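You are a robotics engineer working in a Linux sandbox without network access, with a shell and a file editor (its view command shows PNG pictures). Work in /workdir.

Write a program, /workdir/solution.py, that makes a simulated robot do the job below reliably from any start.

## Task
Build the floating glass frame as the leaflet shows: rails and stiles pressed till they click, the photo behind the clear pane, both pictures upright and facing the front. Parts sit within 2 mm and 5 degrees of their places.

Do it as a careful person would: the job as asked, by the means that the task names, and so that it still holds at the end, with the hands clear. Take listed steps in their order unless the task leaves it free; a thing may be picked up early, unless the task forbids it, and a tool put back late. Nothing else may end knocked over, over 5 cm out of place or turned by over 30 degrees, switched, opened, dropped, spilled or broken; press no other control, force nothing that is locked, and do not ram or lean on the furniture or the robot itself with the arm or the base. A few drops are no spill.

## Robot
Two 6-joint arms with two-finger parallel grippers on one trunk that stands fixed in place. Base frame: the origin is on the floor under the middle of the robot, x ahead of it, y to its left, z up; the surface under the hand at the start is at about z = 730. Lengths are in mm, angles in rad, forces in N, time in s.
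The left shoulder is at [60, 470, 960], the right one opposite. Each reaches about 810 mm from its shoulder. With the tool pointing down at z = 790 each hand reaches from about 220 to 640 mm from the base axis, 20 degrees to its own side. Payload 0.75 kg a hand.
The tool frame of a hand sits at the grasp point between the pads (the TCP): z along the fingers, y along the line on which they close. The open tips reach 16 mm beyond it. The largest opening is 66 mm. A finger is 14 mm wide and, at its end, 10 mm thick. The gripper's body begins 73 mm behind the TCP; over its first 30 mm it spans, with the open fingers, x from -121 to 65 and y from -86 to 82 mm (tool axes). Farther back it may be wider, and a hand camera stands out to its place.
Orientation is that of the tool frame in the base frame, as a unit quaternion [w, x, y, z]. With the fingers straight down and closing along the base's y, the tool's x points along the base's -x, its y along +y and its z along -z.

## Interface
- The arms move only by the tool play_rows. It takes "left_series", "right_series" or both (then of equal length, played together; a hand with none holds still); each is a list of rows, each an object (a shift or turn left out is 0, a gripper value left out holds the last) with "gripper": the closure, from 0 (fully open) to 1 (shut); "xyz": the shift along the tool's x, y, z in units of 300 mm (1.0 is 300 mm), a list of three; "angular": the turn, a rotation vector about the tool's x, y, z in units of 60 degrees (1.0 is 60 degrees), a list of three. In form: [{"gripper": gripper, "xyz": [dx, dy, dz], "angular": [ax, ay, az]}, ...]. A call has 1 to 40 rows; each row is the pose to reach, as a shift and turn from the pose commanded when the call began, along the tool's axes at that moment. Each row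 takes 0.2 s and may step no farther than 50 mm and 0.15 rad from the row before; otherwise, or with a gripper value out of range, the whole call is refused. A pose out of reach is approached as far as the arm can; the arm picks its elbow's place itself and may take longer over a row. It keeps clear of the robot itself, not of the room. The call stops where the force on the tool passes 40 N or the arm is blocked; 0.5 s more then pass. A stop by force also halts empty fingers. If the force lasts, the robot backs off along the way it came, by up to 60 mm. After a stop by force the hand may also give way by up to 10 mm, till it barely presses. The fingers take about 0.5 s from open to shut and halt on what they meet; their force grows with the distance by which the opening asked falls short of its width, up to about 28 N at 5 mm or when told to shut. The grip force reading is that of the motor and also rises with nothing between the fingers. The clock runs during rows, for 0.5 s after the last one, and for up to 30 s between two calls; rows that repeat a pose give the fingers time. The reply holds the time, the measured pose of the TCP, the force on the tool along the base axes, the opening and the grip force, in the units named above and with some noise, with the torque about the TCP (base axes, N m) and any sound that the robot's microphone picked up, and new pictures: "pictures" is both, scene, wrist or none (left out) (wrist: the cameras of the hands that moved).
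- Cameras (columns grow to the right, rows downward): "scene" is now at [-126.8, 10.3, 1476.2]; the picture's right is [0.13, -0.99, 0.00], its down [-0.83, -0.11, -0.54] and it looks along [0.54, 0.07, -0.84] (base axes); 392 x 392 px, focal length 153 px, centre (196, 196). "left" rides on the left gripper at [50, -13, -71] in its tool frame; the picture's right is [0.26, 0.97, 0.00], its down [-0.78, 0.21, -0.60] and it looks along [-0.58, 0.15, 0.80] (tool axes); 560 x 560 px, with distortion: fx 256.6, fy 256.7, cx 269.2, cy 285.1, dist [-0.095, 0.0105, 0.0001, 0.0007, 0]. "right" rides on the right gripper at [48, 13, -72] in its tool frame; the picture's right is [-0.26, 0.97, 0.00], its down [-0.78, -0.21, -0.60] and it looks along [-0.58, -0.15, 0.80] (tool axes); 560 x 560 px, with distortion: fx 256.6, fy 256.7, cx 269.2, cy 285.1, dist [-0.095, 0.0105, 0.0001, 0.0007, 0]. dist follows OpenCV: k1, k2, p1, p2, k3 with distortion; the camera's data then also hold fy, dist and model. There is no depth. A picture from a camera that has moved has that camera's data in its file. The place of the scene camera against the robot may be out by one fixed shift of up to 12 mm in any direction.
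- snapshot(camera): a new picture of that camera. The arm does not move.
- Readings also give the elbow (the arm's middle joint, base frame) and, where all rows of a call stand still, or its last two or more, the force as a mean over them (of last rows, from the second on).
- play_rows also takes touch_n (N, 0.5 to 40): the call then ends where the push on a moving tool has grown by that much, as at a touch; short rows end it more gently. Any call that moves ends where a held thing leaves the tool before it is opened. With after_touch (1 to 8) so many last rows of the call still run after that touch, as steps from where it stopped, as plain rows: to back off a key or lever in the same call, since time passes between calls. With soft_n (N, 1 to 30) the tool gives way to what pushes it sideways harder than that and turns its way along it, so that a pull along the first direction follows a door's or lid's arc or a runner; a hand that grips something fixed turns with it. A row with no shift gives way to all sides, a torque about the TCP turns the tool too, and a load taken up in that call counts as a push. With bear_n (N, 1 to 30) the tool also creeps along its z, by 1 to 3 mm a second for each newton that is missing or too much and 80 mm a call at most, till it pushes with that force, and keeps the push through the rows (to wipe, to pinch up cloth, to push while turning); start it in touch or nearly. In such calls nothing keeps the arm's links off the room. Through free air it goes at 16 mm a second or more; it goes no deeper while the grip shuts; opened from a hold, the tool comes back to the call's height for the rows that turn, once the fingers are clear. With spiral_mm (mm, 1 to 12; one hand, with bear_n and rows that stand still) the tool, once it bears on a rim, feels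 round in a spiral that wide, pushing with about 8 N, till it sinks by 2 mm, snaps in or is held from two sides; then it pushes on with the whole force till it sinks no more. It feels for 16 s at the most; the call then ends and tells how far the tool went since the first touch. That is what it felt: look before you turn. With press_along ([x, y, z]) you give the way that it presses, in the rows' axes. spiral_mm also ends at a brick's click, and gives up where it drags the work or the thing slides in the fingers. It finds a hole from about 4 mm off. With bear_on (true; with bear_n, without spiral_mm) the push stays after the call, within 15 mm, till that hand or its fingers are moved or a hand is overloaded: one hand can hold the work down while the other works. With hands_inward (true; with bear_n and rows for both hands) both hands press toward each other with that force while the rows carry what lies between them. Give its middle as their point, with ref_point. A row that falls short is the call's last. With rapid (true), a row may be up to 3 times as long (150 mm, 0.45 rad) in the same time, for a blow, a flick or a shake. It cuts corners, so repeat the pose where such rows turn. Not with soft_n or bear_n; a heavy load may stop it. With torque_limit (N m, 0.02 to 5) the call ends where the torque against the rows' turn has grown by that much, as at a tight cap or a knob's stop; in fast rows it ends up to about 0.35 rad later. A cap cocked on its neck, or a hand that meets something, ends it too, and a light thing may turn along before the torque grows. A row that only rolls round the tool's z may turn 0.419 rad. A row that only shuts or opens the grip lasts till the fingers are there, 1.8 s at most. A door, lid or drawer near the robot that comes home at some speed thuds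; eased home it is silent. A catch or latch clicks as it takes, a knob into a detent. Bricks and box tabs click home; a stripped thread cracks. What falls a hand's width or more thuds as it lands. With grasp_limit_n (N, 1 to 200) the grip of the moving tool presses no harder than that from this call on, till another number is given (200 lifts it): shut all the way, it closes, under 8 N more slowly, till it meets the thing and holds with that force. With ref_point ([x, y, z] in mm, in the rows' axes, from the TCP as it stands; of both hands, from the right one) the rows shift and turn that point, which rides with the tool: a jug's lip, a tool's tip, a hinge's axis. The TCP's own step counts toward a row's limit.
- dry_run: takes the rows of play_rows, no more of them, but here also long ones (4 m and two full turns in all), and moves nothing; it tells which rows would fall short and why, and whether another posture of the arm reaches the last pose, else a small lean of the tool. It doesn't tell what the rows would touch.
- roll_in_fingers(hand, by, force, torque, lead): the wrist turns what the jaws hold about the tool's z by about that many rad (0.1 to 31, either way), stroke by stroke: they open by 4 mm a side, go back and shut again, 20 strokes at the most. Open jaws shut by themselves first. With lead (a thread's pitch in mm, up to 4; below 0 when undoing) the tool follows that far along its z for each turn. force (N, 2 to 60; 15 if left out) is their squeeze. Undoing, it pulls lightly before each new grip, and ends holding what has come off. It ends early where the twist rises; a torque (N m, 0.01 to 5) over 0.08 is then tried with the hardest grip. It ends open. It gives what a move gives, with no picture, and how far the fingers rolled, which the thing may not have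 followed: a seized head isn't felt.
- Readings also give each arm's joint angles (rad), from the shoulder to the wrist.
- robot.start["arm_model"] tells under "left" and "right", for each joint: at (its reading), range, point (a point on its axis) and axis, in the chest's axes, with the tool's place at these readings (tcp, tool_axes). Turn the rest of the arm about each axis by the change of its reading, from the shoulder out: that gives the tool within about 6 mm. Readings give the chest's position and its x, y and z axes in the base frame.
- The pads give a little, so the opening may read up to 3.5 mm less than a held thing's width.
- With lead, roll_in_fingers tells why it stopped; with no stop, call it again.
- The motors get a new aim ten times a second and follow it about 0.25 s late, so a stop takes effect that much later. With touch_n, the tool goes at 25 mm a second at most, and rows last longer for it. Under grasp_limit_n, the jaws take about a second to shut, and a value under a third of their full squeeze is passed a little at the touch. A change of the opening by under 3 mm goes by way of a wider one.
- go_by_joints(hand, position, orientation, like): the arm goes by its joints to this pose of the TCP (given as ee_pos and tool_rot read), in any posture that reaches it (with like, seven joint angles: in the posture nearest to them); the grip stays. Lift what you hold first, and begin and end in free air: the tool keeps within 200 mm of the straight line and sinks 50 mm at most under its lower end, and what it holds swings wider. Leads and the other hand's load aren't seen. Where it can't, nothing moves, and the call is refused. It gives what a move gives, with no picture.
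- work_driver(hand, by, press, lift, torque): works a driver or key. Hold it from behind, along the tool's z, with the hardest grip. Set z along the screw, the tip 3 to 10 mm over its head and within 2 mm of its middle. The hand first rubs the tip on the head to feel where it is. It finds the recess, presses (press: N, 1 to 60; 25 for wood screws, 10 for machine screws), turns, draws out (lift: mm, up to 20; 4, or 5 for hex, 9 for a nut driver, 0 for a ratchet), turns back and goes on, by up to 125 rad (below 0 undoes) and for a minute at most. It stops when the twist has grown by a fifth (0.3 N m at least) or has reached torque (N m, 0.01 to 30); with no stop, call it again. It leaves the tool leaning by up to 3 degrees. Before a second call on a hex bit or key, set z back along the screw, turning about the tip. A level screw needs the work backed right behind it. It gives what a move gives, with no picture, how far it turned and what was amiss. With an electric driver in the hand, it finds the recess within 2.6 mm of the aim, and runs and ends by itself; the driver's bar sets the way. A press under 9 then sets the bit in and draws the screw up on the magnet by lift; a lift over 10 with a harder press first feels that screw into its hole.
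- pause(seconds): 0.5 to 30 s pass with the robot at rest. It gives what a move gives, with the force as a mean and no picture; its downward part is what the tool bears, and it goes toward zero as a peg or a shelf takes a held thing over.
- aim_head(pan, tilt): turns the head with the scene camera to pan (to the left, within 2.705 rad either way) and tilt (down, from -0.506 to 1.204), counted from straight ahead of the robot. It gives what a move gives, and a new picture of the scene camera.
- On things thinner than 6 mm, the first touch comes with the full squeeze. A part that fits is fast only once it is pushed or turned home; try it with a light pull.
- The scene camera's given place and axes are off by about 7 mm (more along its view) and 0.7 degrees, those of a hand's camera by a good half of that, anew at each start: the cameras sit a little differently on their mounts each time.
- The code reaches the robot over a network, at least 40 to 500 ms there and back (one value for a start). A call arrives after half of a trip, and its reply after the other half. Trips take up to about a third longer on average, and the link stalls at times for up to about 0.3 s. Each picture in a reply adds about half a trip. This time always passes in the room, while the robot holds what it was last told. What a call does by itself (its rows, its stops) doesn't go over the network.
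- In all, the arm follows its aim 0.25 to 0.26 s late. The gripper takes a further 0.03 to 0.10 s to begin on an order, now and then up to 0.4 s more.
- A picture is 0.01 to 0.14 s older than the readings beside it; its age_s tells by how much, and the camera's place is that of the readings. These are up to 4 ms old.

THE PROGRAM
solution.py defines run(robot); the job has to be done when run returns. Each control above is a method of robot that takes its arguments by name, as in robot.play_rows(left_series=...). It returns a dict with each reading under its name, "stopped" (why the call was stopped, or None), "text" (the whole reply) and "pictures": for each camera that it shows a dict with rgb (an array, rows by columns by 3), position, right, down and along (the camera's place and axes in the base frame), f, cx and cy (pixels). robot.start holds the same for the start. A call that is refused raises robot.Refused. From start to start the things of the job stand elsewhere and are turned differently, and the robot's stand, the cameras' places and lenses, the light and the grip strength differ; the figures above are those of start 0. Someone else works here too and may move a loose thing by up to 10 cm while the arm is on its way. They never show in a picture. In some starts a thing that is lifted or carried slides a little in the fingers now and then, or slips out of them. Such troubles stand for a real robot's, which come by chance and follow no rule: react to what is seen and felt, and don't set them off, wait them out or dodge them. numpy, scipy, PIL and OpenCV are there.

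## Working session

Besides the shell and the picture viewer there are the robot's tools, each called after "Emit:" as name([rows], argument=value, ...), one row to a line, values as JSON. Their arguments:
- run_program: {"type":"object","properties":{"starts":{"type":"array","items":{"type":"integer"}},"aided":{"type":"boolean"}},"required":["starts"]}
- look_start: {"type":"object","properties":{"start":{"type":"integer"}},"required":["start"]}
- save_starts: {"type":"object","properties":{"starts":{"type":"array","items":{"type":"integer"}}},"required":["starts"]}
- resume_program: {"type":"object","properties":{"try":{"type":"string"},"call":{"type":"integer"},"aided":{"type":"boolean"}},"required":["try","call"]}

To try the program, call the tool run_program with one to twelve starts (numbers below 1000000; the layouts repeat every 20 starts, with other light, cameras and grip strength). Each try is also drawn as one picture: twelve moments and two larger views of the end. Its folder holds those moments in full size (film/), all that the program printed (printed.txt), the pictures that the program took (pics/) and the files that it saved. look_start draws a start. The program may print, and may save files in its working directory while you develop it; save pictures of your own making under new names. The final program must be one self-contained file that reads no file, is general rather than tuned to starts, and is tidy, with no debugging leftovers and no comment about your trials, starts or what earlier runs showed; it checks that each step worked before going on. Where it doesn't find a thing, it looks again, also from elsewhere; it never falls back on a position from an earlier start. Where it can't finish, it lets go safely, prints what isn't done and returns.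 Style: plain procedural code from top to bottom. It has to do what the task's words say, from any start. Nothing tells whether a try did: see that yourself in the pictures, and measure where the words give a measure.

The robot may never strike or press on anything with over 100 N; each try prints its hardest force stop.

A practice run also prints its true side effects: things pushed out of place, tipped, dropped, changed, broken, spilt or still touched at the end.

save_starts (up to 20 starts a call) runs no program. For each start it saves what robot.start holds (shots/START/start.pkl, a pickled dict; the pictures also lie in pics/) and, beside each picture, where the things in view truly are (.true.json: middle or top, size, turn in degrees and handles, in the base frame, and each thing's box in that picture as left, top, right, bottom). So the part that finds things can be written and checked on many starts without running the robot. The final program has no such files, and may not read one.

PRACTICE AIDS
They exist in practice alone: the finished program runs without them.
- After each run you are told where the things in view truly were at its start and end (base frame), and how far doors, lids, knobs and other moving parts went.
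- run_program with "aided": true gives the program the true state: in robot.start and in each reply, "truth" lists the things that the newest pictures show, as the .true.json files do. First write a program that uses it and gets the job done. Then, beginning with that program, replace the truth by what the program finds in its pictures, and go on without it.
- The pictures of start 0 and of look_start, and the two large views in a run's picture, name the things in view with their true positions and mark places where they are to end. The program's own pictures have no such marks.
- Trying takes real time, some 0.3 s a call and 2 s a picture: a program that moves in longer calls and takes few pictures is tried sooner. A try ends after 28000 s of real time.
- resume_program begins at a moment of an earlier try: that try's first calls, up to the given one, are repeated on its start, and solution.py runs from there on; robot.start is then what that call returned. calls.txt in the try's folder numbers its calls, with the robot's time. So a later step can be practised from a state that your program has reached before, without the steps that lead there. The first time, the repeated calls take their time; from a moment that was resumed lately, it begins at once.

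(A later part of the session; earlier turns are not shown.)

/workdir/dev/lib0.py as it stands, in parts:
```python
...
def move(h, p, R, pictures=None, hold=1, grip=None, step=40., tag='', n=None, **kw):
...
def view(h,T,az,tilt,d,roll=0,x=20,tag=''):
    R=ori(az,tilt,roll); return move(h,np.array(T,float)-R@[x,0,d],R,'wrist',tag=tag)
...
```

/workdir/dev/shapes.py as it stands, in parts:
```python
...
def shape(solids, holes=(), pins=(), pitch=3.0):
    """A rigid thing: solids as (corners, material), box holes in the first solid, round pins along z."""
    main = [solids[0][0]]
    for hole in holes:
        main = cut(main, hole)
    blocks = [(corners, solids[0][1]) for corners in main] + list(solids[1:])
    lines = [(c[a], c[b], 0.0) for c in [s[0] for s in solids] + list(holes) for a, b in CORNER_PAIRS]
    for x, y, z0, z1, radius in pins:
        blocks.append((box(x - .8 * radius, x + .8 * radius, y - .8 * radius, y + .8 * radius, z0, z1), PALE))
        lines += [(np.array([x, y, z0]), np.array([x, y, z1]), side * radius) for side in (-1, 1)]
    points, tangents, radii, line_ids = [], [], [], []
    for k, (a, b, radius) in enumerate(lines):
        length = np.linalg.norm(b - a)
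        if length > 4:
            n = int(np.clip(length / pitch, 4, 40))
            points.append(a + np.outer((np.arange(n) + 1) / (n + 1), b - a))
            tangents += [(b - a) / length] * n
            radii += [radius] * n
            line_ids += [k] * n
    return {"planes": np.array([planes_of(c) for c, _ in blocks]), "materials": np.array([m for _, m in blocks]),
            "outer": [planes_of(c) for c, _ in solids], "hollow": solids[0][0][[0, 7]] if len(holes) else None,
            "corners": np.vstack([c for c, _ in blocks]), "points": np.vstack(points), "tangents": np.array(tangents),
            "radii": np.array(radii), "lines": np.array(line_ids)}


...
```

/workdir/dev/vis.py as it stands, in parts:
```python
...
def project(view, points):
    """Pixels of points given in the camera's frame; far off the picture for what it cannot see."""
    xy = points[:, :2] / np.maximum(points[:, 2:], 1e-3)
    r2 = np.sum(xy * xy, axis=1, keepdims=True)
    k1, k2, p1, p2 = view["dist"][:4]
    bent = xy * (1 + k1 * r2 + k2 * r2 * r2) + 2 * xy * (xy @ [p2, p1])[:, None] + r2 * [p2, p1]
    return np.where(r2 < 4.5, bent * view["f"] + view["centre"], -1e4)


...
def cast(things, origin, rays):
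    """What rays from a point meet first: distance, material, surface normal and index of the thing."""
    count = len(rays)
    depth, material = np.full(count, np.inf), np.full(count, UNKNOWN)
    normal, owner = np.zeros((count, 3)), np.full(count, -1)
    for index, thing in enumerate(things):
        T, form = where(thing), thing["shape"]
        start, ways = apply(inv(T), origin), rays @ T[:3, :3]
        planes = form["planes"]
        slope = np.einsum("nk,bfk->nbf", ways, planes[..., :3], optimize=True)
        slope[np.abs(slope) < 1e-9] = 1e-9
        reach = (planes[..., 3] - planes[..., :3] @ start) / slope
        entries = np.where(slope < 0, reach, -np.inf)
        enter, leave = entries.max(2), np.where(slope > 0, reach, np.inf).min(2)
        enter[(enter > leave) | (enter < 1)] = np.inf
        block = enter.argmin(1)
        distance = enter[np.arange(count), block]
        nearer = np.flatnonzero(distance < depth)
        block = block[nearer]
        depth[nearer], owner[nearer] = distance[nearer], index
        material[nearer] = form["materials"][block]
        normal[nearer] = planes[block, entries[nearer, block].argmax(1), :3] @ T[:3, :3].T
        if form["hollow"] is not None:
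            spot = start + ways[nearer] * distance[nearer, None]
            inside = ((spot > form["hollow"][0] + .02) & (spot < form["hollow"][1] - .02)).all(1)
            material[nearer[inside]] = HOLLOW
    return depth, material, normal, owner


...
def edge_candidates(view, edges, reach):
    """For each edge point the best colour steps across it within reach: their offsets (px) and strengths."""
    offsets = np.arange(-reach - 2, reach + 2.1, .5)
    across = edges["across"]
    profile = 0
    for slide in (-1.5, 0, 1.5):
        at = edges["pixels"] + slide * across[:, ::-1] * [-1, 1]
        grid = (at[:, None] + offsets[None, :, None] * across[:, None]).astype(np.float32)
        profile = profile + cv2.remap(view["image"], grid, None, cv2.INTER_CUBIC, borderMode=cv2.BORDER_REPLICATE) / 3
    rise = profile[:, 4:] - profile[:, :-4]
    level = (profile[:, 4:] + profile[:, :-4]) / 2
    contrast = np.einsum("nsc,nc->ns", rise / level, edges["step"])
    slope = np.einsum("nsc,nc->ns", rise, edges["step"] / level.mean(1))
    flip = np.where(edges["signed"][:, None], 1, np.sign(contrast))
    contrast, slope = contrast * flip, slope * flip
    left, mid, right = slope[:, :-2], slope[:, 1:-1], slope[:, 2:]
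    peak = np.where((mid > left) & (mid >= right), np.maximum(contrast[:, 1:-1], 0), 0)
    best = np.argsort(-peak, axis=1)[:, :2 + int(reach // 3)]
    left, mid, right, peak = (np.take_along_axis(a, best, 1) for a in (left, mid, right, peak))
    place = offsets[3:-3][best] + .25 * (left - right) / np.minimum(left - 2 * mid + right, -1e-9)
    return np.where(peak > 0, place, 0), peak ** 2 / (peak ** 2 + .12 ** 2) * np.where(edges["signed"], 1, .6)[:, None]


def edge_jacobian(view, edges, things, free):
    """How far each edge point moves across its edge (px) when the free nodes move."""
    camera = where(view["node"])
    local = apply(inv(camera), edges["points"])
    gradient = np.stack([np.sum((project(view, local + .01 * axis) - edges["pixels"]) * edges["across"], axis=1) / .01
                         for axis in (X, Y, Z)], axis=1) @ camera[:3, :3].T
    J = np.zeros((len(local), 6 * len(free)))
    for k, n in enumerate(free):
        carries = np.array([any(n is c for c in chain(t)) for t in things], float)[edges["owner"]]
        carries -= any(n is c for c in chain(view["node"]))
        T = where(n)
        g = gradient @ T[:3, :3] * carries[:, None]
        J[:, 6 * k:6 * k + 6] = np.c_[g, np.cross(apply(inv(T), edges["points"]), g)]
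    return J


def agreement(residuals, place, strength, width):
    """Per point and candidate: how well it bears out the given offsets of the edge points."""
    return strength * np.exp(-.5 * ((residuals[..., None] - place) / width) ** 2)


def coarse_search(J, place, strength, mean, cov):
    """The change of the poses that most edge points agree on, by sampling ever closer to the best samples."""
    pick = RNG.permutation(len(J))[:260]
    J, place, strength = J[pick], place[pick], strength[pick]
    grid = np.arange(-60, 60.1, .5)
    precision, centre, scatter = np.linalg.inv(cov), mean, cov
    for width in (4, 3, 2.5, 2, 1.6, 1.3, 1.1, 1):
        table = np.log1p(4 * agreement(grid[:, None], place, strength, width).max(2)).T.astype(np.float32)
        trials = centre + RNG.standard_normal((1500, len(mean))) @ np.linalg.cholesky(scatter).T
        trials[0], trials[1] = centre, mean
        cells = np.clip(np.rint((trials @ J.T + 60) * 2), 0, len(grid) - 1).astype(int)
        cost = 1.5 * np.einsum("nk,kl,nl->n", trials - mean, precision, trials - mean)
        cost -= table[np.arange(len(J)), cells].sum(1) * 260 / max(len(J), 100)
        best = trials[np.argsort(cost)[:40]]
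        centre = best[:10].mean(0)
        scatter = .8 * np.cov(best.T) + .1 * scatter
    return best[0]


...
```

View /workdir/pics/a.png

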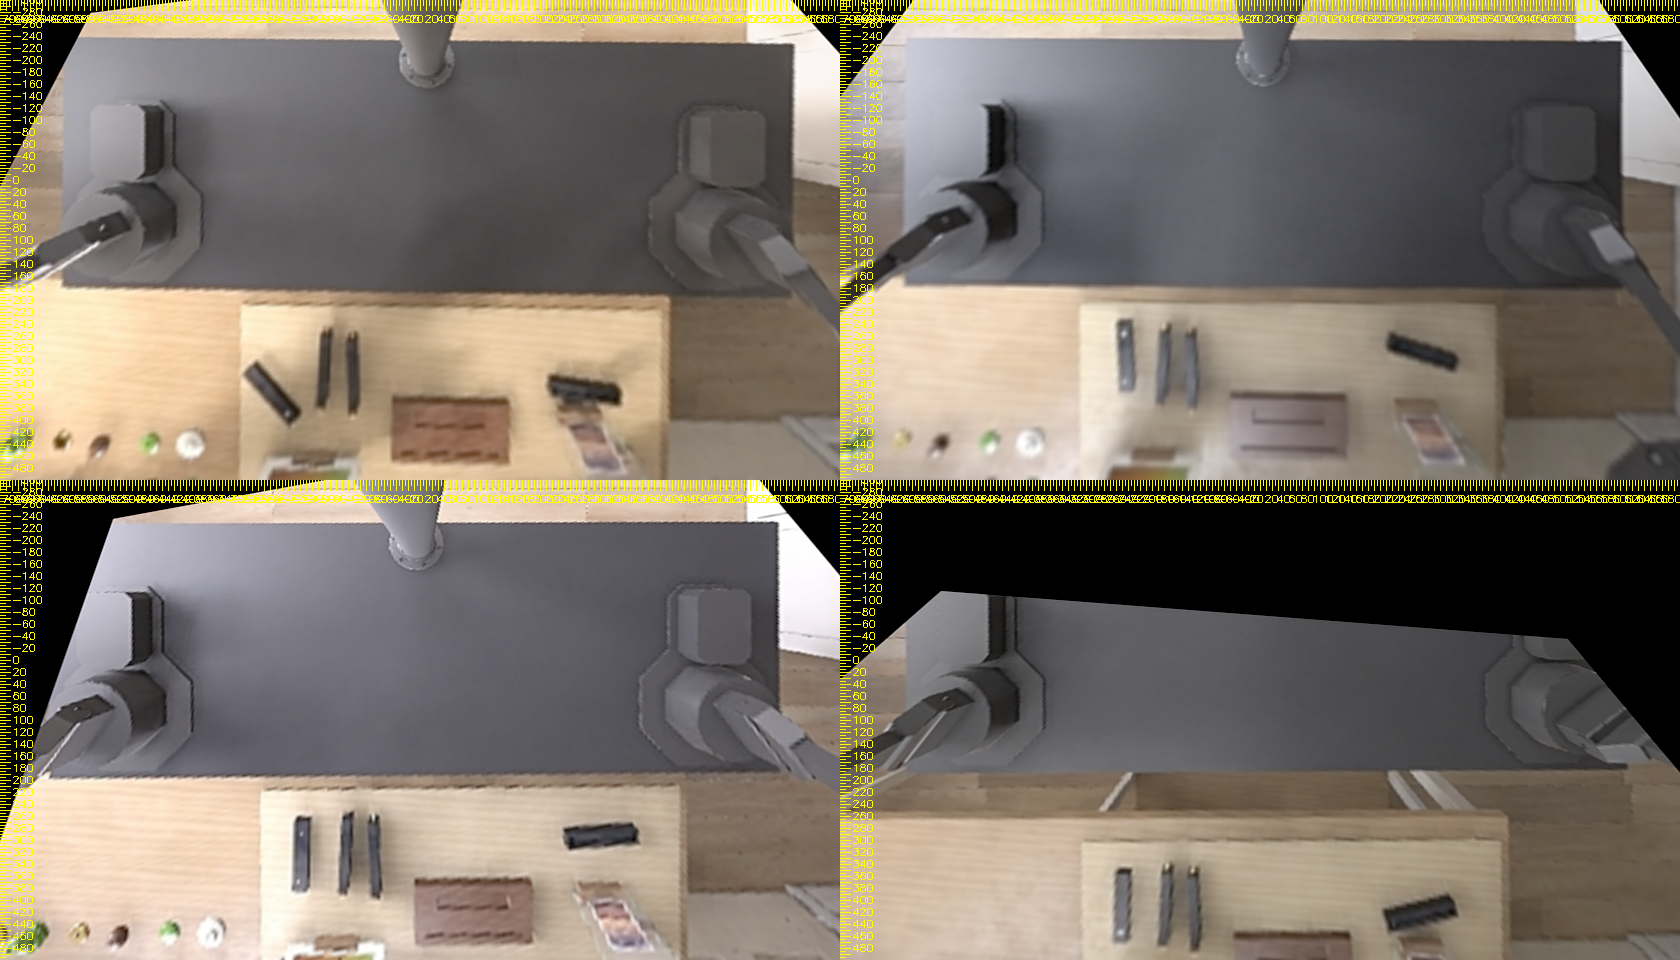

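```bash
cd /workdir && cut -c1-170 runs/006_start0/printed.txt | sed -n 3,62p; python -c "
import pickle
L=pickle.load(open('runs/004_start0/log.pkl','rb')); print(L[31]['text'][:900]); print(L[24]['text'][-700:])"
```

```text
2  left cmd [449.  50. 830.] err [ 2.1 -3.6 10.3] [-0.77 -0.61 -0.09] F [1.5, -1.2, 2.4] op 65.8 stop None
pause err [ 1.8 -3.2  8.9] [-0.69 -0.53 -0.11] dq [ 0.03 -0.51 -0.63  0.02  0.31  0.17] F [0.7, -0.4, 1.7]
pause err [ 1.5 -2.9  8. ] [-0.59 -0.43 -0.05] dq [ 0.03 -0.45 -0.63  0.02  0.31  0.17] F [0.1, -0.6, 2.1]
pause err [ 1.2 -2.6  7.2] [-0.59 -0.39  0.1 ] dq [ 0.03 -0.45 -0.51  0.14  0.2   0.06] F [-0.6, 0.3, 2.3]
z-0.3 err [ 1.3 -2.6  7. ] [-0.59 -0.43 -0.05] dq [ 0.03 -0.45 -0.51  0.14  0.2   0.06] F [0.4, -0.9, 2.0]
z-0.6 err [ 1.1 -2.6  6.7] [-0.59 -0.43 -0.05] dq [ 0.03 -0.34 -0.51  0.14  0.08 -0.  ] F [0.8, 0.1, 1.7]
z-0.9 err [ 0.8 -2.4  5.8] [-0.59 -0.43 -0.05] dq [ 0.03 -0.34 -0.28  0.19 -0.03 -0.23] F [1.6, -0.9, 1.2]
z-1.2 err [ 1.  -2.4  5.4] [-0.59 -0.43 -0.05] dq [ 0.03 -0.34 -0.22  0.31 -0.09 -0.23] F [1.3, -1.0, 1.8]
z-1.5 err [ 0.6 -2.4  5.1] [-0.59 -0.43 -0.05] dq [ 0.03 -0.34 -0.22  0.31 -0.09 -0.23] F [1.0, -0.9, 0.8]
z-1.8 err [ 0.6 -2.4  4.8] [-0.59 -0.43 -0.05] dq [ 0.03 -0.34 -0.22  0.31 -0.2  -0.23] F [1.3, -0.2, 0.7]
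z-2.1 err [ 0.6 -2.3  4.4] [-0.59 -0.43 -0.05] dq [ 0.03 -0.22 -0.11  0.31 -0.2  -0.23] F [0.8, 0.4, 1.6]
z-2.4 err [ 0.5 -2.2  4.1] [-0.67 -0.35 -0.07] dq [ 0.03 -0.22 -0.11  0.31 -0.2  -0.23] F [0.8, -0.3, 2.6]
z-2.7 err [ 0.4 -1.8  3.8] [-0.49 -0.33  0.01] dq [ 0.03 -0.22 -0.11  0.31 -0.2  -0.34] F [0.9, -0.1, 1.4]
z-3.0 err [ 0.2 -1.8  3. ] [-0.51 -0.36 -0.07] dq [ 0.03 -0.11 -0.11  0.42 -0.2  -0.4 ] F [-2.9, 1.2, 1.5]
z-3.3 err [ 0.1 -1.7  2.3] [-0.51 -0.36 -0.07] dq [ 0.03 -0.11 -0.11  0.42 -0.32 -0.4 ] F [-2.3, 1.8, 0.7]
z-3.6 err [ 0.1 -1.7  2.2] [-0.51 -0.36 -0.07] dq [ 0.03 -0.11 -0.11  0.42 -0.32 -0.4 ] F [-1.6, 1.9, 2.0]
x0.5 err [ 0.1 -1.7  2. ] [-0.51 -0.36 -0.07] dq [ 0.03 -0.05 -0.11  0.42 -0.32 -0.4 ] F [-1.1, 2.6, 1.2]
x1.0 err [ 0.2 -1.7  1.5] [-0.51 -0.2  -0.11] dq [ 0.03 -0.05 -0.11  0.42 -0.32 -0.4 ] F [-3.8, 2.8, 1.5]
x1.5 err [ 0.3 -1.7  1.4] [-0.51 -0.2  -0.11] dq [ 0.03  0.06 -0.11  0.42 -0.32 -0.4 ] F [-3.1, 2.8, 1.7]
x2.0 err [ 0.4 -1.7  0.6] [-0.41 -0.26 -0.02] dq [ 0.03  0.18 -0.11  0.42 -0.32 -0.4 ] F [-4.6, 4.4, 0.5]
x2.5 err [ 0.6 -1.7  0.5] [-0.41 -0.26 -0.02] dq [ 0.03  0.18 -0.22  0.42 -0.32 -0.4 ] F [-5.3, 3.8, 0.1]
x3.0 err [ 1.6 -1.7  1.1] [-0.49 -0.18 -0.04] dq [-0.03  0.29 -0.4   0.42 -0.2  -0.4 ] F [-4.3, 4.4, 0.6]
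x3.5 err [ 1.8 -1.8  0.8] [-0.49 -0.18 -0.04] dq [-0.03  0.29 -0.51  0.42 -0.2  -0.4 ] F [-3.5, 3.5, 0.8]
x4.0 err [ 2.  -1.9  1.1] [-0.49 -0.18 -0.04] dq [-0.03  0.35 -0.63  0.42 -0.09 -0.4 ] F [-6.1, 4.3, 1.1]
x4.5 err [ 2.6 -1.9  0.9] [-0.49 -0.18 -0.04] dq [-0.03  0.35 -0.68  0.42 -0.09 -0.4 ] F [-5.7, 5.0, 0.0]
x5.0 err [ 2.9 -2.1  1. ] [-0.51 -0.2  -0.11] dq [-0.03  0.46 -0.8   0.31 -0.03 -0.4 ] F [-6.0, 4.8, 0.2]
x5.5 err [ 3.9 -1.3  0.6] [-0.59 -0.23  0.06] dq [-0.26  0.46 -0.91  0.31  0.08 -0.4 ] F [-5.0, 3.5, 1.5]
x6.0 err [ 4.2 -1.5  1.1] [-0.41 -0.26 -0.02] dq [-0.26  0.58 -1.03  0.31  0.2  -0.4 ] F [-6.2, 4.3, 0.5]
x6.5 err [ 5.  -1.5  0.8] [-0.41 -0.26 -0.02] dq [-0.37  0.75 -1.31  0.31  0.31 -0.4 ] F [-5.1, 3.9, 1.4]
x7.0 err [ 5.2 -1.5  0.8] [-0.51 -0.2  -0.11] dq [-0.37  0.75 -1.43  0.19  0.37 -0.4 ] F [-5.9, 4.5, 0.6]
x7.5 err [ 5.4 -1.5  0.4] [-0.41 -0.26 -0.02] dq [-0.37  0.86 -1.48  0.19  0.37 -0.4 ] F [-6.1, 4.6, 1.3]
x8.0 err [ 6.8 -1.9  0.1] [-0.41 -0.26 -0.02] dq [-0.37  0.98 -1.71  0.19  0.37 -0.4 ] F [-5.5, 4.7, 0.9]
j0 3 err [ 0.25 -0.23 -6.7 ] [ 0.17  0.43 -0.03] dq [-0.07  1.09 -0.63  0.14  0.2  -0.23] F [3.3, -2.8, -0.4]
j0 4 err [ 1.18  0.6  -6.6 ] [ 0.25  0.5  -0.02] dq [-0.14  1.09 -0.63  0.14  0.2  -0.12] F [1.8, -1.5, -0.7]
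j0 -3 err [-1.33 -2.14 -5.7 ] [ 0.07  0.38 -0.36] dq [ 0.12  0.98 -0.63  0.19  0.2  -0.23] F [-4.1, 2.8, -0.3]
j0 -4 err [-1.25 -2.7  -4.8 ] [-0.19  0.49 -0.33] dq [ 0.13  0.98 -0.68  0.42  0.2  -0.4 ] F [2.4, -1.5, -0.2]
j1 3 err [ 2.27 -1.77  4.6 ] [-0.59 -0.21 -0.04] dq [-0.03 -0.03 -0.68  0.14  0.31 -0.12] F [-3.6, 3.0, 1.6]
j1 4 err [ 2.43 -2.97  6.55] [-0.7  -0.57 -0.  ] dq [ 0.03 -0.33 -0.51  0.19  0.08 -0.12] F [0.4, -0.5, 1.9]
j1 -3 err [ -3.18   1.38 -20.07] [ 1.16  1.76 -0.12] dq [ 0.03  2.39 -0.51  0.14  0.31 -0.  ] F [2.6, -3.1, -3.3]
j1 -4 err [ -2.98   1.1  -20.07] [ 1.19  1.68 -0.21] dq [ 0.03  2.35 -0.63  0.14  0.31 -0.12] F [1.2, -1.6, -2.4]
j3 3 err [ 1.77 -2.75  6.73] [-0.67 -0.68 -0.25] dq [ 0.03 -0.34 -0.49  0.19  0.08 -0.34] F [1.6, -1.5, 1.5]
j3 4 err [ 2.7  -3.52  7.85] [-0.86 -0.65 -0.31] dq [ 0.03 -0.34 -0.73  0.31  0.2  -0.34] F [-0.8, -0.5, 0.9]
j3 -3 err [-0.53 -0.63  3.74] [-0.26  0.03  0.  ] dq [ 0.03 -0.22 -0.13  0.14  0.31  0.17] F [-6.1, 4.5, 1.4]
j3 -4 err [-0.8  -0.77  3.19] [-0.25  0.18  0.1 ] dq [ 0.03 -0.22 -0.    0.19  0.31  0.06] F [-5.2, 3.9, 0.7]
j4 3 err [ 2.48 -2.61  6.32] [-0.56 -0.6  -0.21] dq [ 0.03 -0.11 -0.8   0.    0.2  -0.12] F [0.9, -1.0, 1.6]
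j4 4 err [ 1.71 -2.2   5.43] [-0.42 -0.54 -0.27] dq [ 0.03 -0.11 -0.63 -0.08  0.2  -0.12] F [-0.2, 0.7, 1.6]
j4 -3 err [-0.54 -1.45  2.69] [-0.44  0.06  0.12] dq [ 0.03 -0.11 -0.11  0.44  0.08 -0.12] F [1.3, -0.2, 1.7]
j4 -4 err [-0.47 -1.71  2.45] [-0.54 -0.   -0.16] dq [ 0.03 -0.11 -0.11  0.53  0.08 -0.4 ] F [1.1, -0.1, 0.9]
j5 3 err [ 0.06 -0.96  2.51] [-0.24 -0.09 -0.13] dq [ 0.03 -0.11 -0.22  0.02  0.18 -0.12] F [-1.3, 0.4, 0.9]
j5 4 err [ 0.74 -1.18  2.41] [-0.36 -0.22  0.07] dq [ 0.03 -0.11 -0.22  0.14 -0.02 -0.12] F [-3.1, 2.0, 0.6]
j5 -3 err [ 0.24 -1.01  2.62] [-0.17 -0.05 -0.08] dq [ 0.03 -0.05 -0.28  0.02  0.16 -0.  ] F [-1.5, 1.0, -0.5]
j5 -4 err [ 0.06 -1.11  2.55] [-0.27 -0.01 -0.01] dq [ 0.03 -0.05 -0.28  0.19  0.3  -0.12] F [0.4, 1.0, 1.7]
j6 3 err [-0.3 -1.   2.6] [-0.1   0.05 -0.24] dq [ 0.03 -0.05 -0.28  0.02  0.49 -0.25] F [-4.8, 4.3, 0.2]
j6 4 err [-0.2 -1.3  2.8] [-0.28  0.09 -0.33] dq [ 0.03 -0.05 -0.4   0.14  0.49 -0.33] F [-3.1, 3.2, 0.1]
j6 -3 err [ 0.2 -1.   2.7] [-0.15  0.32  0.06] dq [ 0.03 -0.05 -0.51 -0.09  0.49  0.48] F [-4.4, 3.3, 0.0]
j6 -4 err [ 0.2 -1.   2.7] [-0.09  0.2   0.17] dq [ 0.03 -0.05 -0.51 -0.21  0.49  0.45] F [-1.9, 2.8, 0.7]
dither err [-0.55 -0.08 -5.96] [ 0.16  0.27 -0.24] dq [-0.01  0.79 -0.33  0.17 -0.01 -0.51] F [3.4, -3.4, 0.4]
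dither err [ 0.33 -0.65 -2.65] [ 0.24  0.39 -0.1 ] dq [-0.    0.63 -0.73 -0.28  0.46  0.26] F [-0.9, 0.8, 0.7]
dither err [-2.33  1.38 -8.27] [ 0.41  0.88 -0.15] dq [-0.03  0.93  0.04  0.27  0.16 -0.22] F [0.4, -0.8, -0.4]
dither err [-0.44  0.84 -3.91] [ 0.18  0.49 -0.05] dq [-0.14  0.57 -0.15  0.05  0.11 -0.04] F [0.8, -0.3, 0.1]
taken
01, 1.354, 0.536]
left_elbow: [84.1, 452.3, 1265.5]
right_ee_pos: [337.6, -149.9, 795.4]
right_tool_rot: [0.247, -0.419, 0.866, 0.113]
right_contact_force: [3.2, 2.9, -2.6]
right_torque: [0.03, 0.12, 0.02]
right_opening: 66.1
right_gripper_force: 0.1
right_joint angles: [0.85, 0.358, 0.0, 2.227, 1.011, 0.017, -1.059]
right_elbow: [165.4, -351.5, 1218.0]
right hand out of reach, approached as far as the arm can: row 6 (row 6: the arm can't take that pose from this posture; short by 2.0 mm and 0.052 rad)
right joints allow a turn about the tool's z of: [4.712, -3.84]
chest position: [0.1, 0.0, 960.1]
chest axes: [[1.0, 0.0, 0.0], [0.0, 1.0, 0.0], [0.0, 0.0, 1.0]]
head pan, tilt: [0.127, 0.997]
```

```bash
mkdir -p /workdir/src && cd /workdir/src && cat > 1geo.py <<'E'
"""Builds the floating glass frame with two arms.

Every part is found by fitting its shape to the edges in the hand cameras' pictures. The same fits teach the program
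how far each arm truly is from its readings. One hand carries a part while the other hand's camera watches it.
Lengths are in mm; poses are 4 x 4 matrices in a frame that is tied to the plinth and lies near the base frame."""
import itertools

import cv2
import numpy as np
from scipy.spatial.transform import Rotation

# ---------------------------------------------------------------- poses

X, Y, Z = np.eye(3)
HANDS = ("left", "right")
OTHER = {"left": "right", "right": "left"}
RNG = np.random.default_rng(0)


def pose(p=(0, 0, 0), R=None):
    T = np.eye(4)
    T[:3, 3] = p
    if R is not None:
        T[:3, :3] = R
    return T


def shift(x=0.0, y=0.0, z=0.0):
    return pose((x, y, z))


def from_twist(d):
    return pose(d[:3], cv2.Rodrigues(np.array(d[3:], float))[0])


def twist(T):
    return np.r_[T[:3, 3], Rotation.from_matrix(T[:3, :3]).as_rotvec()]


def turn(axis, degrees):
    return pose(R=cv2.Rodrigues(np.radians(degrees) * axis)[0])


def inv(T):
    return pose(-T[:3, :3].T @ T[:3, 3], T[:3, :3].T)


def apply(T, points):
    return np.asarray(points, float) @ T[:3, :3].T + T[:3, 3]


def unit(v):
    return v / np.maximum(np.linalg.norm(v, axis=-1, keepdims=True), 1e-9)


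def apart(A, B):
    """Distance (mm) and angle (degrees) between two poses."""
    cosine = (np.sum(A[:3, :3] * B[:3, :3]) - 1) / 2
    return np.linalg.norm(A[:3, 3] - B[:3, 3]), np.degrees(np.arccos(np.clip(cosine, -1, 1)))


def aim(azimuth, tilt, roll=0.0):
    """Tool orientation: straight down, leaned by tilt toward azimuth, rolled about its own axis."""
    return turn(Z, azimuth) @ turn(Y, 180 - tilt) @ turn(Z, roll)


def spread(mm, degrees, T=np.eye(4)):
    """Covariance of the pose T, in its own axes, from deviations along and about the world's axes."""
    axes = np.kron(np.eye(2), T[:3, :3])
    return axes.T @ np.diag(np.r_[np.ones(3) * mm, np.radians(np.ones(3) * degrees)] ** 2 + 1e-10) @ axes

E
cat > 2shapes.py <<'E'

# ---------------------------------------------------------------- shapes

UNKNOWN, BOARD, WALNUT, BLACK, PALE, WHITE, GLASS, STAND, HOLLOW, PRINT, HAND = range(11)
COLOURS = np.log([[135, 118, 100], [205, 175, 125], [125, 75, 55], [42, 42, 46], [215, 170, 105], [215, 212, 205],
                  [110, 165, 145], [150, 105, 70], [18, 14, 12], [130, 95, 60], [35, 35, 35]])
CORNER_PAIRS = [(a, b) for a in range(8) for b in range(a) if bin(a ^ b).count("1") == 1]
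FACES = np.array([(0, 1, 3), (4, 7, 5), (0, 5, 1), (2, 3, 7), (0, 2, 6), (1, 7, 3)])


def box(x0, x1, y0, y1, z0, z1):
    return np.array(list(itertools.product((x0, x1), (y0, y1), (z0, z1))), float)


def wedge(z0, rect0, z1, rect1):
    """Corners of a solid that runs from one rectangle (x0, x1, y0, y1) to another."""
    corners = box(*rect0, z0, z1)
    corners[1::2] = box(*rect1, z0, z1)[1::2]
    return corners


def cut(blocks, hole):
    """The boxes that remain when a box is taken out of some boxes."""
    rest = []
    for block in blocks:
        lo, hi = block[0].copy(), block[7].copy()
        if (hole[0] >= hi).any() or (hole[7] <= lo).any():
            rest.append(block)
            continue
        for k in range(3):
            for end, limit, other in ((lo, hole[0, k], hi), (hi, hole[7, k], lo)):
                if lo[k] < limit < hi[k]:
                    far = other.copy()
                    far[k] = limit
                    rest.append(box(*np.sort([end, far], axis=0).T.ravel()))
                    end[k] = limit
    return rest


def planes_of(solids):
    """The six outward planes (normal, offset) of each solid."""
    solids = np.array(solids)
    a, b, c = (solids[:, FACES[:, k]] for k in range(3))
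    normals = unit(np.cross(b - a, c - a))
    normals *= np.sign(np.sum(normals * (a - solids.mean(1, keepdims=True)), axis=2, keepdims=True))
    return np.concatenate([normals, np.sum(normals * a, axis=2, keepdims=True)], axis=2)


def shape(solids, holes=(), pins=(), pitch=3.0, bulk=None):
    """A rigid thing: solids as (corners, material), box holes in the first solid, round pins along z.

    bulk lists the solids to keep clear of, where they differ from what is seen."""
    main = [solids[0][0]]
    for hole in holes:
        main = cut(main, hole)
    rods = [(box(x - .8 * r, x + .8 * r, y - .8 * r, y + .8 * r, z0, z1), PALE) for x, y, z0, z1, r in pins]
    blocks = [(corners, solids[0][1]) for corners in main] + list(solids[1:]) + rods
    outlined = [corners for corners, material in solids if material not in (HAND, STAND)] + list(holes)
    lines = [(c[a], c[b], 0.0) for c in outlined for a, b in CORNER_PAIRS]
    lines += [(np.array([x, y, z0]), np.array([x, y, z1]), side * r) for x, y, z0, z1, r in pins for side in (-1, 1)]
    samples = [np.zeros((0, 8))]
    for k, (a, b, radius) in enumerate(lines):
        length = np.linalg.norm(b - a)
        if length > 4:
            n = int(np.clip(length / pitch, 4, 40))
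            samples.append(np.c_[np.linspace(a, b, n + 2)[1:-1], np.tile([*(b - a) / length, radius, k], (n, 1))])
    samples = np.vstack(samples)
    return {"planes": planes_of([c for c, _ in blocks]), "materials": np.array([m for _, m in blocks]),
            "hollow": solids[0][0][[0, 7]] if holes else None, "bulk": bulk or [c for c, _ in list(solids) + rods],
            "points": samples[:, :3], "tangents": samples[:, 3:6], "radii": samples[:, 6],
            "lines": samples[:, 7].astype(int)}


def hand_solids(opening, grow=0.0):
    """The gripper in its tool frame: fingers, slider, wrist, camera and the housing opposite the camera."""
    sections = [(16 + grow, (-1, 9, 0, 1.5)), (-35, (-21, 19, 4, 25)), (-47, (-27, 27, 6, 28)), (-75, (-28, 27, 8, 29))]
    sections = [(z, np.add(rect, [-grow, grow, -grow, grow])) for z, rect in sections]
    fingers = [(wedge(*b, *a) + [0, opening / 2, 0]) * [1, side, 1]
               for side in (-1, 1) for a, b in zip(sections, sections[1:])]
    return fingers + [box(-32, 28, -90, 90, -109, -69), box(-50, 45, -45, 45, -235, -105),
                      box(24, 70, -40, 40, -125, -60), box(-126, -45, -32, 32, -150, -77)]


def finger_shape(side):
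    return shape([(wedge(-28, (-16.4, 17.5, 3.85, 20.6), 16, (-1.2, 8.8, -.15, 1.25)) * [1, side, 1], BLACK),
                  (wedge(-60, (-34, 31, 4, 32), -24, (-23, 20, 2, 25)) * [1, side, 1], HAND)], pitch=1.5)


# ---------------------------------------------------------------- the kit

BOARD_TOP, PLINTH_HEIGHT, POCKET_DEPTH, SLOT_DEPTH = 739, 20, 6, 12
RAIL_HEIGHT, STILE_LENGTH, GROOVE_DEPTH, TENON_LENGTH, DOWEL_LENGTH, PANE_HEIGHT = 24, 137, 5, 12, 10, 146
STANDS = {"photo pane": (19.7, 240), "clear pane": (94.7, 300), "backdrop": (115, -255)}    # on the parts board
RIMS = [(box(-1.5, 1.5, -52.5, 52.5, PANE_HEIGHT - .1, PANE_HEIGHT), GLASS),
        (box(-1.5, 1.5, -52.5, 52.5, 0, .1), GLASS),
        (box(-1.5, 1.5, -52.5, -52.4, 0, PANE_HEIGHT), GLASS), (box(-1.5, 1.5, 52.4, 52.5, 0, PANE_HEIGHT), GLASS)]
PANE = [box(-1.5, 1.5, -52.5, 52.5, 0, PANE_HEIGHT)]
STILE = shape([(box(-14, 14, -9, 9, 0, STILE_LENGTH), BLACK), (box(-7.8, 7.8, -3.8, 3.8, -TENON_LENGTH, 0), PALE)],
              [box(-3.5, 3.5, 4, 9, 0, STILE_LENGTH), box(-3.5, 3.5, -9, -4, 0, STILE_LENGTH)],
              [(0, 0, STILE_LENGTH, STILE_LENGTH + DOWEL_LENGTH - 2, 3)])
SHAPES = {
    "board": shape([(box(-175, 175, -400, 400, -9, 0), BOARD)] +
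                   [(box(x - 14, x + 14, y - 38, y + 38, 0, 22), STAND) for x, y in STANDS.values()], pitch=12),
    "plinth": shape([(box(-55, 55, -110, 110, -PLINTH_HEIGHT, 0), WALNUT)],
                    [box(-40.5, -11.5, -66.5, 66.5, -POCKET_DEPTH, 0), box(33.2, 39.2, -91, 91, -SLOT_DEPTH, 0)]),
    "bottom rail": shape([(box(-14, 14, -66, 66, 0, RAIL_HEIGHT), BLACK)],
                         [box(-3.5, 3.5, -52.8, 52.8, RAIL_HEIGHT - GROOVE_DEPTH, RAIL_HEIGHT),
                          box(-8.4, 8.4, 52.8, 61.4, 11, RAIL_HEIGHT), box(-8.4, 8.4, -61.4, -52.8, 11, RAIL_HEIGHT)]),
    "first stile": STILE,
    "second stile": STILE,
    "photo pane": shape(RIMS + [(box(-1.7, -1.3, -32, 32, 25, 121), WHITE),
                                (box(-1.75, -1.7, -29.5, 29.5, 27.5, 118.5), PRINT)], bulk=PANE),
    "clear pane": shape(RIMS, bulk=PANE),
    "top rail": shape([(box(-14, 14, -66, 66, 0, 16), BLACK)]),
    "backdrop": shape([(box(-2.5, 2.5, -90, 90, 0, 215), WHITE), (box(-2.55, -2.5, -78, 78, 14, 201), PRINT)], pitch=5),
}
POCKET = shift(-26, 0, -POCKET_DEPTH)
PLACES = {    # on the plinth
    "bottom rail": POCKET,
    "first stile": POCKET @ shift(0, 57, RAIL_HEIGHT),
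    "second stile": POCKET @ shift(0, -57, RAIL_HEIGHT),
    "photo pane": POCKET @ shift(1.75, 0, RAIL_HEIGHT - GROOVE_DEPTH),
    "clear pane": POCKET @ shift(-1.75, 0, RAIL_HEIGHT - GROOVE_DEPTH),
    "top rail": POCKET @ shift(0, 0, RAIL_HEIGHT + STILE_LENGTH),
    "backdrop": shift(36.2, 0, -SLOT_DEPTH),
}
STILES, RAILS = ("first stile", "second stile"), ("bottom rail", "top rail")
PANES = ("photo pane", "clear pane")

E
cat > 3vis.py <<'E'

# ---------------------------------------------------------------- fitting shapes to the edges in pictures


def node(T, cov=None, parent=None, form=None):
    """A pose on a parent node, with its covariance and the shape that it carries."""
    return {"T": T, "cov": cov, "parent": parent, "shape": form}


def chain(n):
    return [] if n is None else chain(n["parent"]) + [n]


def where(n):
    return n["T"] if n["parent"] is None else where(n["parent"]) @ n["T"]


def camera_pose(picture):
    axes = np.c_[picture["right"], picture["down"], picture["along"]]
    return pose(picture["position"], Rotation.from_matrix(axes).as_matrix())


def make_view(picture, camera_node):
    return {"image": cv2.GaussianBlur(picture["rgb"].astype(np.float32), (0, 0), .5) + 12, "node": camera_node,
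            "f": np.array([picture["f"], picture.get("fy", picture["f"])]),
            "centre": np.array([picture["cx"], picture["cy"]]) - .5, "dist": np.array(picture.get("dist", np.zeros(5)))}


def project(view, points):
    """Pixels of points given in the camera's frame; far off the picture for what it cannot see."""
    xy = points[:, :2] / np.maximum(points[:, 2:], 1e-3)
    r2 = np.sum(xy * xy, axis=1, keepdims=True)
    k1, k2, p1, p2 = view["dist"][:4]
    bent = xy * (1 + k1 * r2 + k2 * r2 * r2) + 2 * xy * (xy @ [p2, p1])[:, None] + r2 * [p2, p1]
    return np.where(r2 < 4.5, bent * view["f"] + view["centre"], -1e4)


def in_picture(view, pixels):
    return (pixels > 5).all(1) & (pixels < view["image"].shape[0] - 6).all(1)


def cast(things, origin, rays):
    """What rays from a point meet first: distance, material, surface normal and index of the thing."""
    count = len(rays)
    depth, material = np.full(count, np.inf), np.full(count, UNKNOWN)
    normal, owner = np.zeros((count, 3)), np.full(count, -1)
    for index, thing in enumerate(things):
        T, form = where(thing), thing["shape"]
        start, ways = apply(inv(T), origin), rays @ T[:3, :3]
        planes = form["planes"].transpose(1, 0, 2)
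        slope = planes[..., :3] @ ways.T
        slope[slope == 0] = 1e-9
        reach = (planes[..., 3] - planes[..., :3] @ start)[..., None] / slope
        entries = np.where(slope < 0, reach, -np.inf)
        enter, leave = entries.max(0), np.where(slope > 0, reach, np.inf).min(0)
        enter[(enter > leave) | (enter < 1)] = np.inf
        distance = enter.min(0)
        nearer = np.flatnonzero(distance < depth)
        block = enter[:, nearer].argmin(0)
        depth[nearer], owner[nearer] = distance[nearer], index
        material[nearer] = form["materials"][block]
        normal[nearer] = planes[entries[:, block, nearer].argmax(0), block, :3] @ T[:3, :3].T
        if form["hollow"] is not None:
            spot = start + ways[nearer] * distance[nearer, None]
            inside = ((spot > form["hollow"][0] + .02) & (spot < form["hollow"][1] - .02)).all(1)
            material[nearer[inside]] = HOLLOW
    return depth, material, normal, owner


def in_sight(view, things, points):
    """Which of the points lie in the picture with none of the things before them."""
    camera = where(view["node"])
    rays = points - camera[:3, 3]
    depth = cast(things, camera[:3, 3], unit(rays))[0]
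    return in_picture(view, project(view, apply(inv(camera), points))) & (depth > np.linalg.norm(rays, axis=1) - 2)


def visible_edges(view, things):
    """Points on the things' edges that the view should show, with the step in colour to expect at each."""
    camera = where(view["node"])
    parts = []
    for index, thing in enumerate(things):
        T, form = where(thing), thing["shape"]
        points, tangents = apply(T, form["points"]), form["tangents"] @ T[:3, :3].T
        sideways = unit(np.cross(points - camera[:3, 3], tangents))
        probe = np.full(len(points), .8 if form["materials"][0] == GLASS else .05)
        parts.append((points + form["radii"][:, None] * sideways, tangents, sideways, np.abs(form["radii"]), probe,
                      np.full(len(points), index), form["lines"] + 1000 * index))
    parts = [np.concatenate(p) for p in zip(*parts)]
    shown = in_picture(view, project(view, apply(inv(camera), parts[0])))
    points, tangents, sideways, radius, probe, owner, line = (p[shown] for p in parts)
    pixels = project(view, apply(inv(camera), points))
    along = project(view, apply(inv(camera), points + .1 * tangents)) - pixels
    rays = points - camera[:3, 3]
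    distance = np.linalg.norm(rays, axis=1)
    aside = sideways * (probe * distance / view["f"][0] + .25 * radius)[:, None]
    (da, ma, na, oa), (db, mb, nb, ob) = (cast(things, camera[:3, 3], unit(rays + s * aside)) for s in (1, -1))
    slack = 1 + 3 * radius + 2 * probe
    keep = (np.minimum(da, db) > distance - slack) & (ma != HAND) & (mb != HAND) & (np.linalg.norm(along, axis=1) > .02)
    keep &= ((oa == owner) & (da < distance + 2 * slack)) | ((ob == owner) & (db < distance + 2 * slack))
    keep &= ((ma != mb) | (np.sum(na * nb, axis=1) < .8)) & ((ma != HOLLOW) | (mb != HOLLOW))
    step = COLOURS[ma] - COLOURS[mb]
    step -= .7 * step.mean(1, keepdims=True)
    green = (ma == GLASS).astype(float) - (mb == GLASS)
    step = np.where(green[:, None] != 0, green[:, None] * [-1.6, 1.1, .5], unit(step))
    signed = ma != mb
    step[~signed] = 3 ** -.5
    edges = {"points": points, "pixels": pixels, "across": unit(along[:, ::-1] * [-1, 1]), "owner": owner,
             "line": line, "signed": signed, "step": step}
    return {key: value[keep] for key, value in edges.items()}


def edge_candidates(view, edges, reach):
    """For each edge point the best colour steps across it within reach: their offsets (px) and strengths."""
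    offsets = np.arange(-reach - 2, reach + 2.1, .5)
    across = edges["across"]
    profile = 0
    for slide in (-1.5, 0, 1.5):
        at = edges["pixels"] + slide * across[:, ::-1] * [-1, 1]
        grid = (at[:, None] + offsets[None, :, None] * across[:, None]).astype(np.float32)
        profile = profile + cv2.remap(view["image"], grid, None, cv2.INTER_CUBIC, borderMode=cv2.BORDER_REPLICATE) / 3
    rise = profile[:, 4:] - profile[:, :-4]
    level = (profile[:, 4:] + profile[:, :-4]) / 2
    contrast = np.einsum("nsc,nc->ns", rise / level, edges["step"])
    slope = np.einsum("nsc,nc->ns", rise, edges["step"] / level.mean(1))
    flip = np.where(edges["signed"][:, None], 1, np.sign(contrast))
    contrast, slope = contrast * flip, slope * flip
    left, mid, right = slope[:, :-2], slope[:, 1:-1], slope[:, 2:]
    peak = np.where((mid > left) & (mid >= right), np.maximum(contrast[:, 1:-1], 0), 0)
    best = np.argsort(-peak, axis=1)[:, :2 + int(reach // 3)]
    left, mid, right, peak = (np.take_along_axis(a, best, 1) for a in (left, mid, right, peak))
    place = offsets[3:-3][best] + .25 * (left - right) / np.minimum(left - 2 * mid + right, -1e-9)
    return np.where(peak > 0, place, 0), peak ** 2 / (peak ** 2 + .12 ** 2) * np.where(edges["signed"], 1, .6)[:, None]


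def edge_jacobian(view, edges, things, free):
    """How far each edge point moves across its edge (px) when the free nodes move."""
    camera = where(view["node"])
    local = apply(inv(camera), edges["points"])
    gradient = np.stack([np.sum((project(view, local + .01 * axis) - edges["pixels"]) * edges["across"], axis=1) / .01
                         for axis in (X, Y, Z)], axis=1) @ camera[:3, :3].T
    J = np.zeros((len(local), 6 * len(free)))
    for k, n in enumerate(free):
        carries = np.array([any(n is c for c in chain(t)) for t in things], float)[edges["owner"]]
        carries -= any(n is c for c in chain(view["node"]))
        T = where(n)
        g = gradient @ T[:3, :3] * carries[:, None]
        J[:, 6 * k:6 * k + 6] = np.c_[g, np.cross(apply(inv(T), edges["points"]), g)]
    return J


def edge_trust(lines):
    """The weight of each edge point: points on one line share much of their error."""
    _, line, members = np.unique(lines, return_inverse=True, return_counts=True)
    return 1 / (.3 ** 2 + members[line] * .2 ** 2)


def agreement(residuals, place, strength, width):
    """Per point and candidate: how well it bears out the given offsets of the edge points."""
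    return strength * np.exp(-.5 * ((residuals[..., None] - place) / width) ** 2)


def coarse_search(J, place, strength, mean, cov):
    """The change of the poses that most edge points agree on, by sampling ever closer to the best samples."""
    pick = RNG.permutation(len(J))[:300]
    J, place, strength = J[pick], place[pick], strength[pick]
    root = np.linalg.cholesky(cov)
    _, effect, ways = np.linalg.svd(J @ root, full_matrices=False)
    ways = root @ ways[:int(np.clip(np.sum(effect > 8), 1, 14))].T
    grid = np.arange(-70, 70.1, .5)
    centre, scatter = np.zeros(ways.shape[1]), np.eye(ways.shape[1])
    for width in (4, 3, 2.5, 2, 1.6, 1.3, 1.1, 1):
        table = np.log1p(4 * agreement(grid[:, None], place, strength, width).max(2)).T.astype(np.float32)
        trials = centre + RNG.standard_normal((1500, len(centre))) @ np.linalg.cholesky(scatter).T
        trials[0], trials[1] = centre, 0
        cells = np.clip(np.rint((trials @ (J @ ways).T + J @ mean + 70) * 2), 0, len(grid) - 1).astype(int)
        cost = 1.5 * np.sum(trials ** 2, axis=1) - table[np.arange(len(J)), cells].sum(1) * 260 / max(len(J), 100)
        best = trials[np.argsort(cost)[:40]]
        centre = best[:10].mean(0)
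        scatter = .8 * np.cov(best.T) + .1 * scatter
    return mean + ways @ best[0]


def joint_covariance(nodes):
    cov = np.zeros((6 * len(nodes),) * 2)
    for k, n in enumerate(nodes):
        cov[6 * k:6 * k + 6, 6 * k:6 * k + 6] = n["cov"]
    return cov


def fit(views, things, free):
    """Move the free nodes so that the things' edges lie on the pictures' edges; update their covariances.

    Returns for each thing how many of its edge points were found and how many should show."""
    start, prior = [n["T"] for n in free], joint_covariance(free)
    precision, reach = np.linalg.inv(prior), None
    while reach != 3:
        found = [(v, e) for v in views for e in [visible_edges(v, things)] if len(e["owner"])]
        if not found:
            return np.zeros((len(things), 2))
        J = np.vstack([edge_jacobian(v, e, things, free) for v, e in found])
        if reach is None:
            reach = int(np.clip(2.5 * np.sqrt(np.percentile(np.sum(J @ prior * J, axis=1), 90)), 5, 60))
        else:
            reach = 14 if reach > 20 else 5 if reach > 5 else 3
        place, strength = (np.vstack(a) for a in zip(*[edge_candidates(v, e, reach) for v, e in found]))
        trust = np.concatenate([edge_trust(e["line"]) for _, e in found])
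        back = np.concatenate([twist(inv(n["T"]) @ T) for n, T in zip(free, start)])
        change = coarse_search(J, place, strength, back, prior) if reach > 5 else np.zeros(len(back))
        for width in (2.5, 2, 1.5, 1.2, 1, 1, .8, .8) if reach > 3 else (.8, .7, .6, .6, .6):
            votes = agreement(J @ change, place, strength, width)
            total = votes.sum(1) + 1e-9
            weight = total / (total + .25) * trust
            information = precision + J.T @ (J * weight[:, None])
            change = np.linalg.solve(information, precision @ back + J.T @ (weight * (votes * place).sum(1) / total))
        for k, n in enumerate(free):
            n["T"] = n["T"] @ from_twist(change[6 * k:6 * k + 6])
    cov = np.linalg.inv(information)
    for k, n in enumerate(free):
        n["cov"] = cov[6 * k:6 * k + 6, 6 * k:6 * k + 6]
    hit = agreement(J @ change, place, strength, .8).max(1) > .2
    owner, signed = (np.concatenate([e[key] for _, e in found]) for key in ("owner", "signed"))
    return np.stack([np.bincount(owner[m], minlength=len(things)) for m in (signed & hit, signed)], axis=1)


def save(nodes):
    return [(n, n["T"], n["cov"]) for n in nodes]


def restore(saved, doubt=1):
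    for n, T, cov in saved:
        n["T"], n["cov"] = T, cov * doubt ** 2


def best_fit(views, things, free, good, doubts=(1, 2, 4)):
    """Fit again, trusting the present poses ever less, until the counts are good; keep the best fit."""
    before, tries = save(free), []
    for doubt in doubts:
        restore(before, doubt)
        counts = fit(views, things, free)
        tries.append((good(counts), counts[:, 0].sum() * doubt ** -.03, counts, save(free)))
        if tries[-1][0]:
            break
    _, _, counts, after = max(tries, key=lambda t: t[:2])
    restore(after)
    return counts

E
```

```text
(no output)
```

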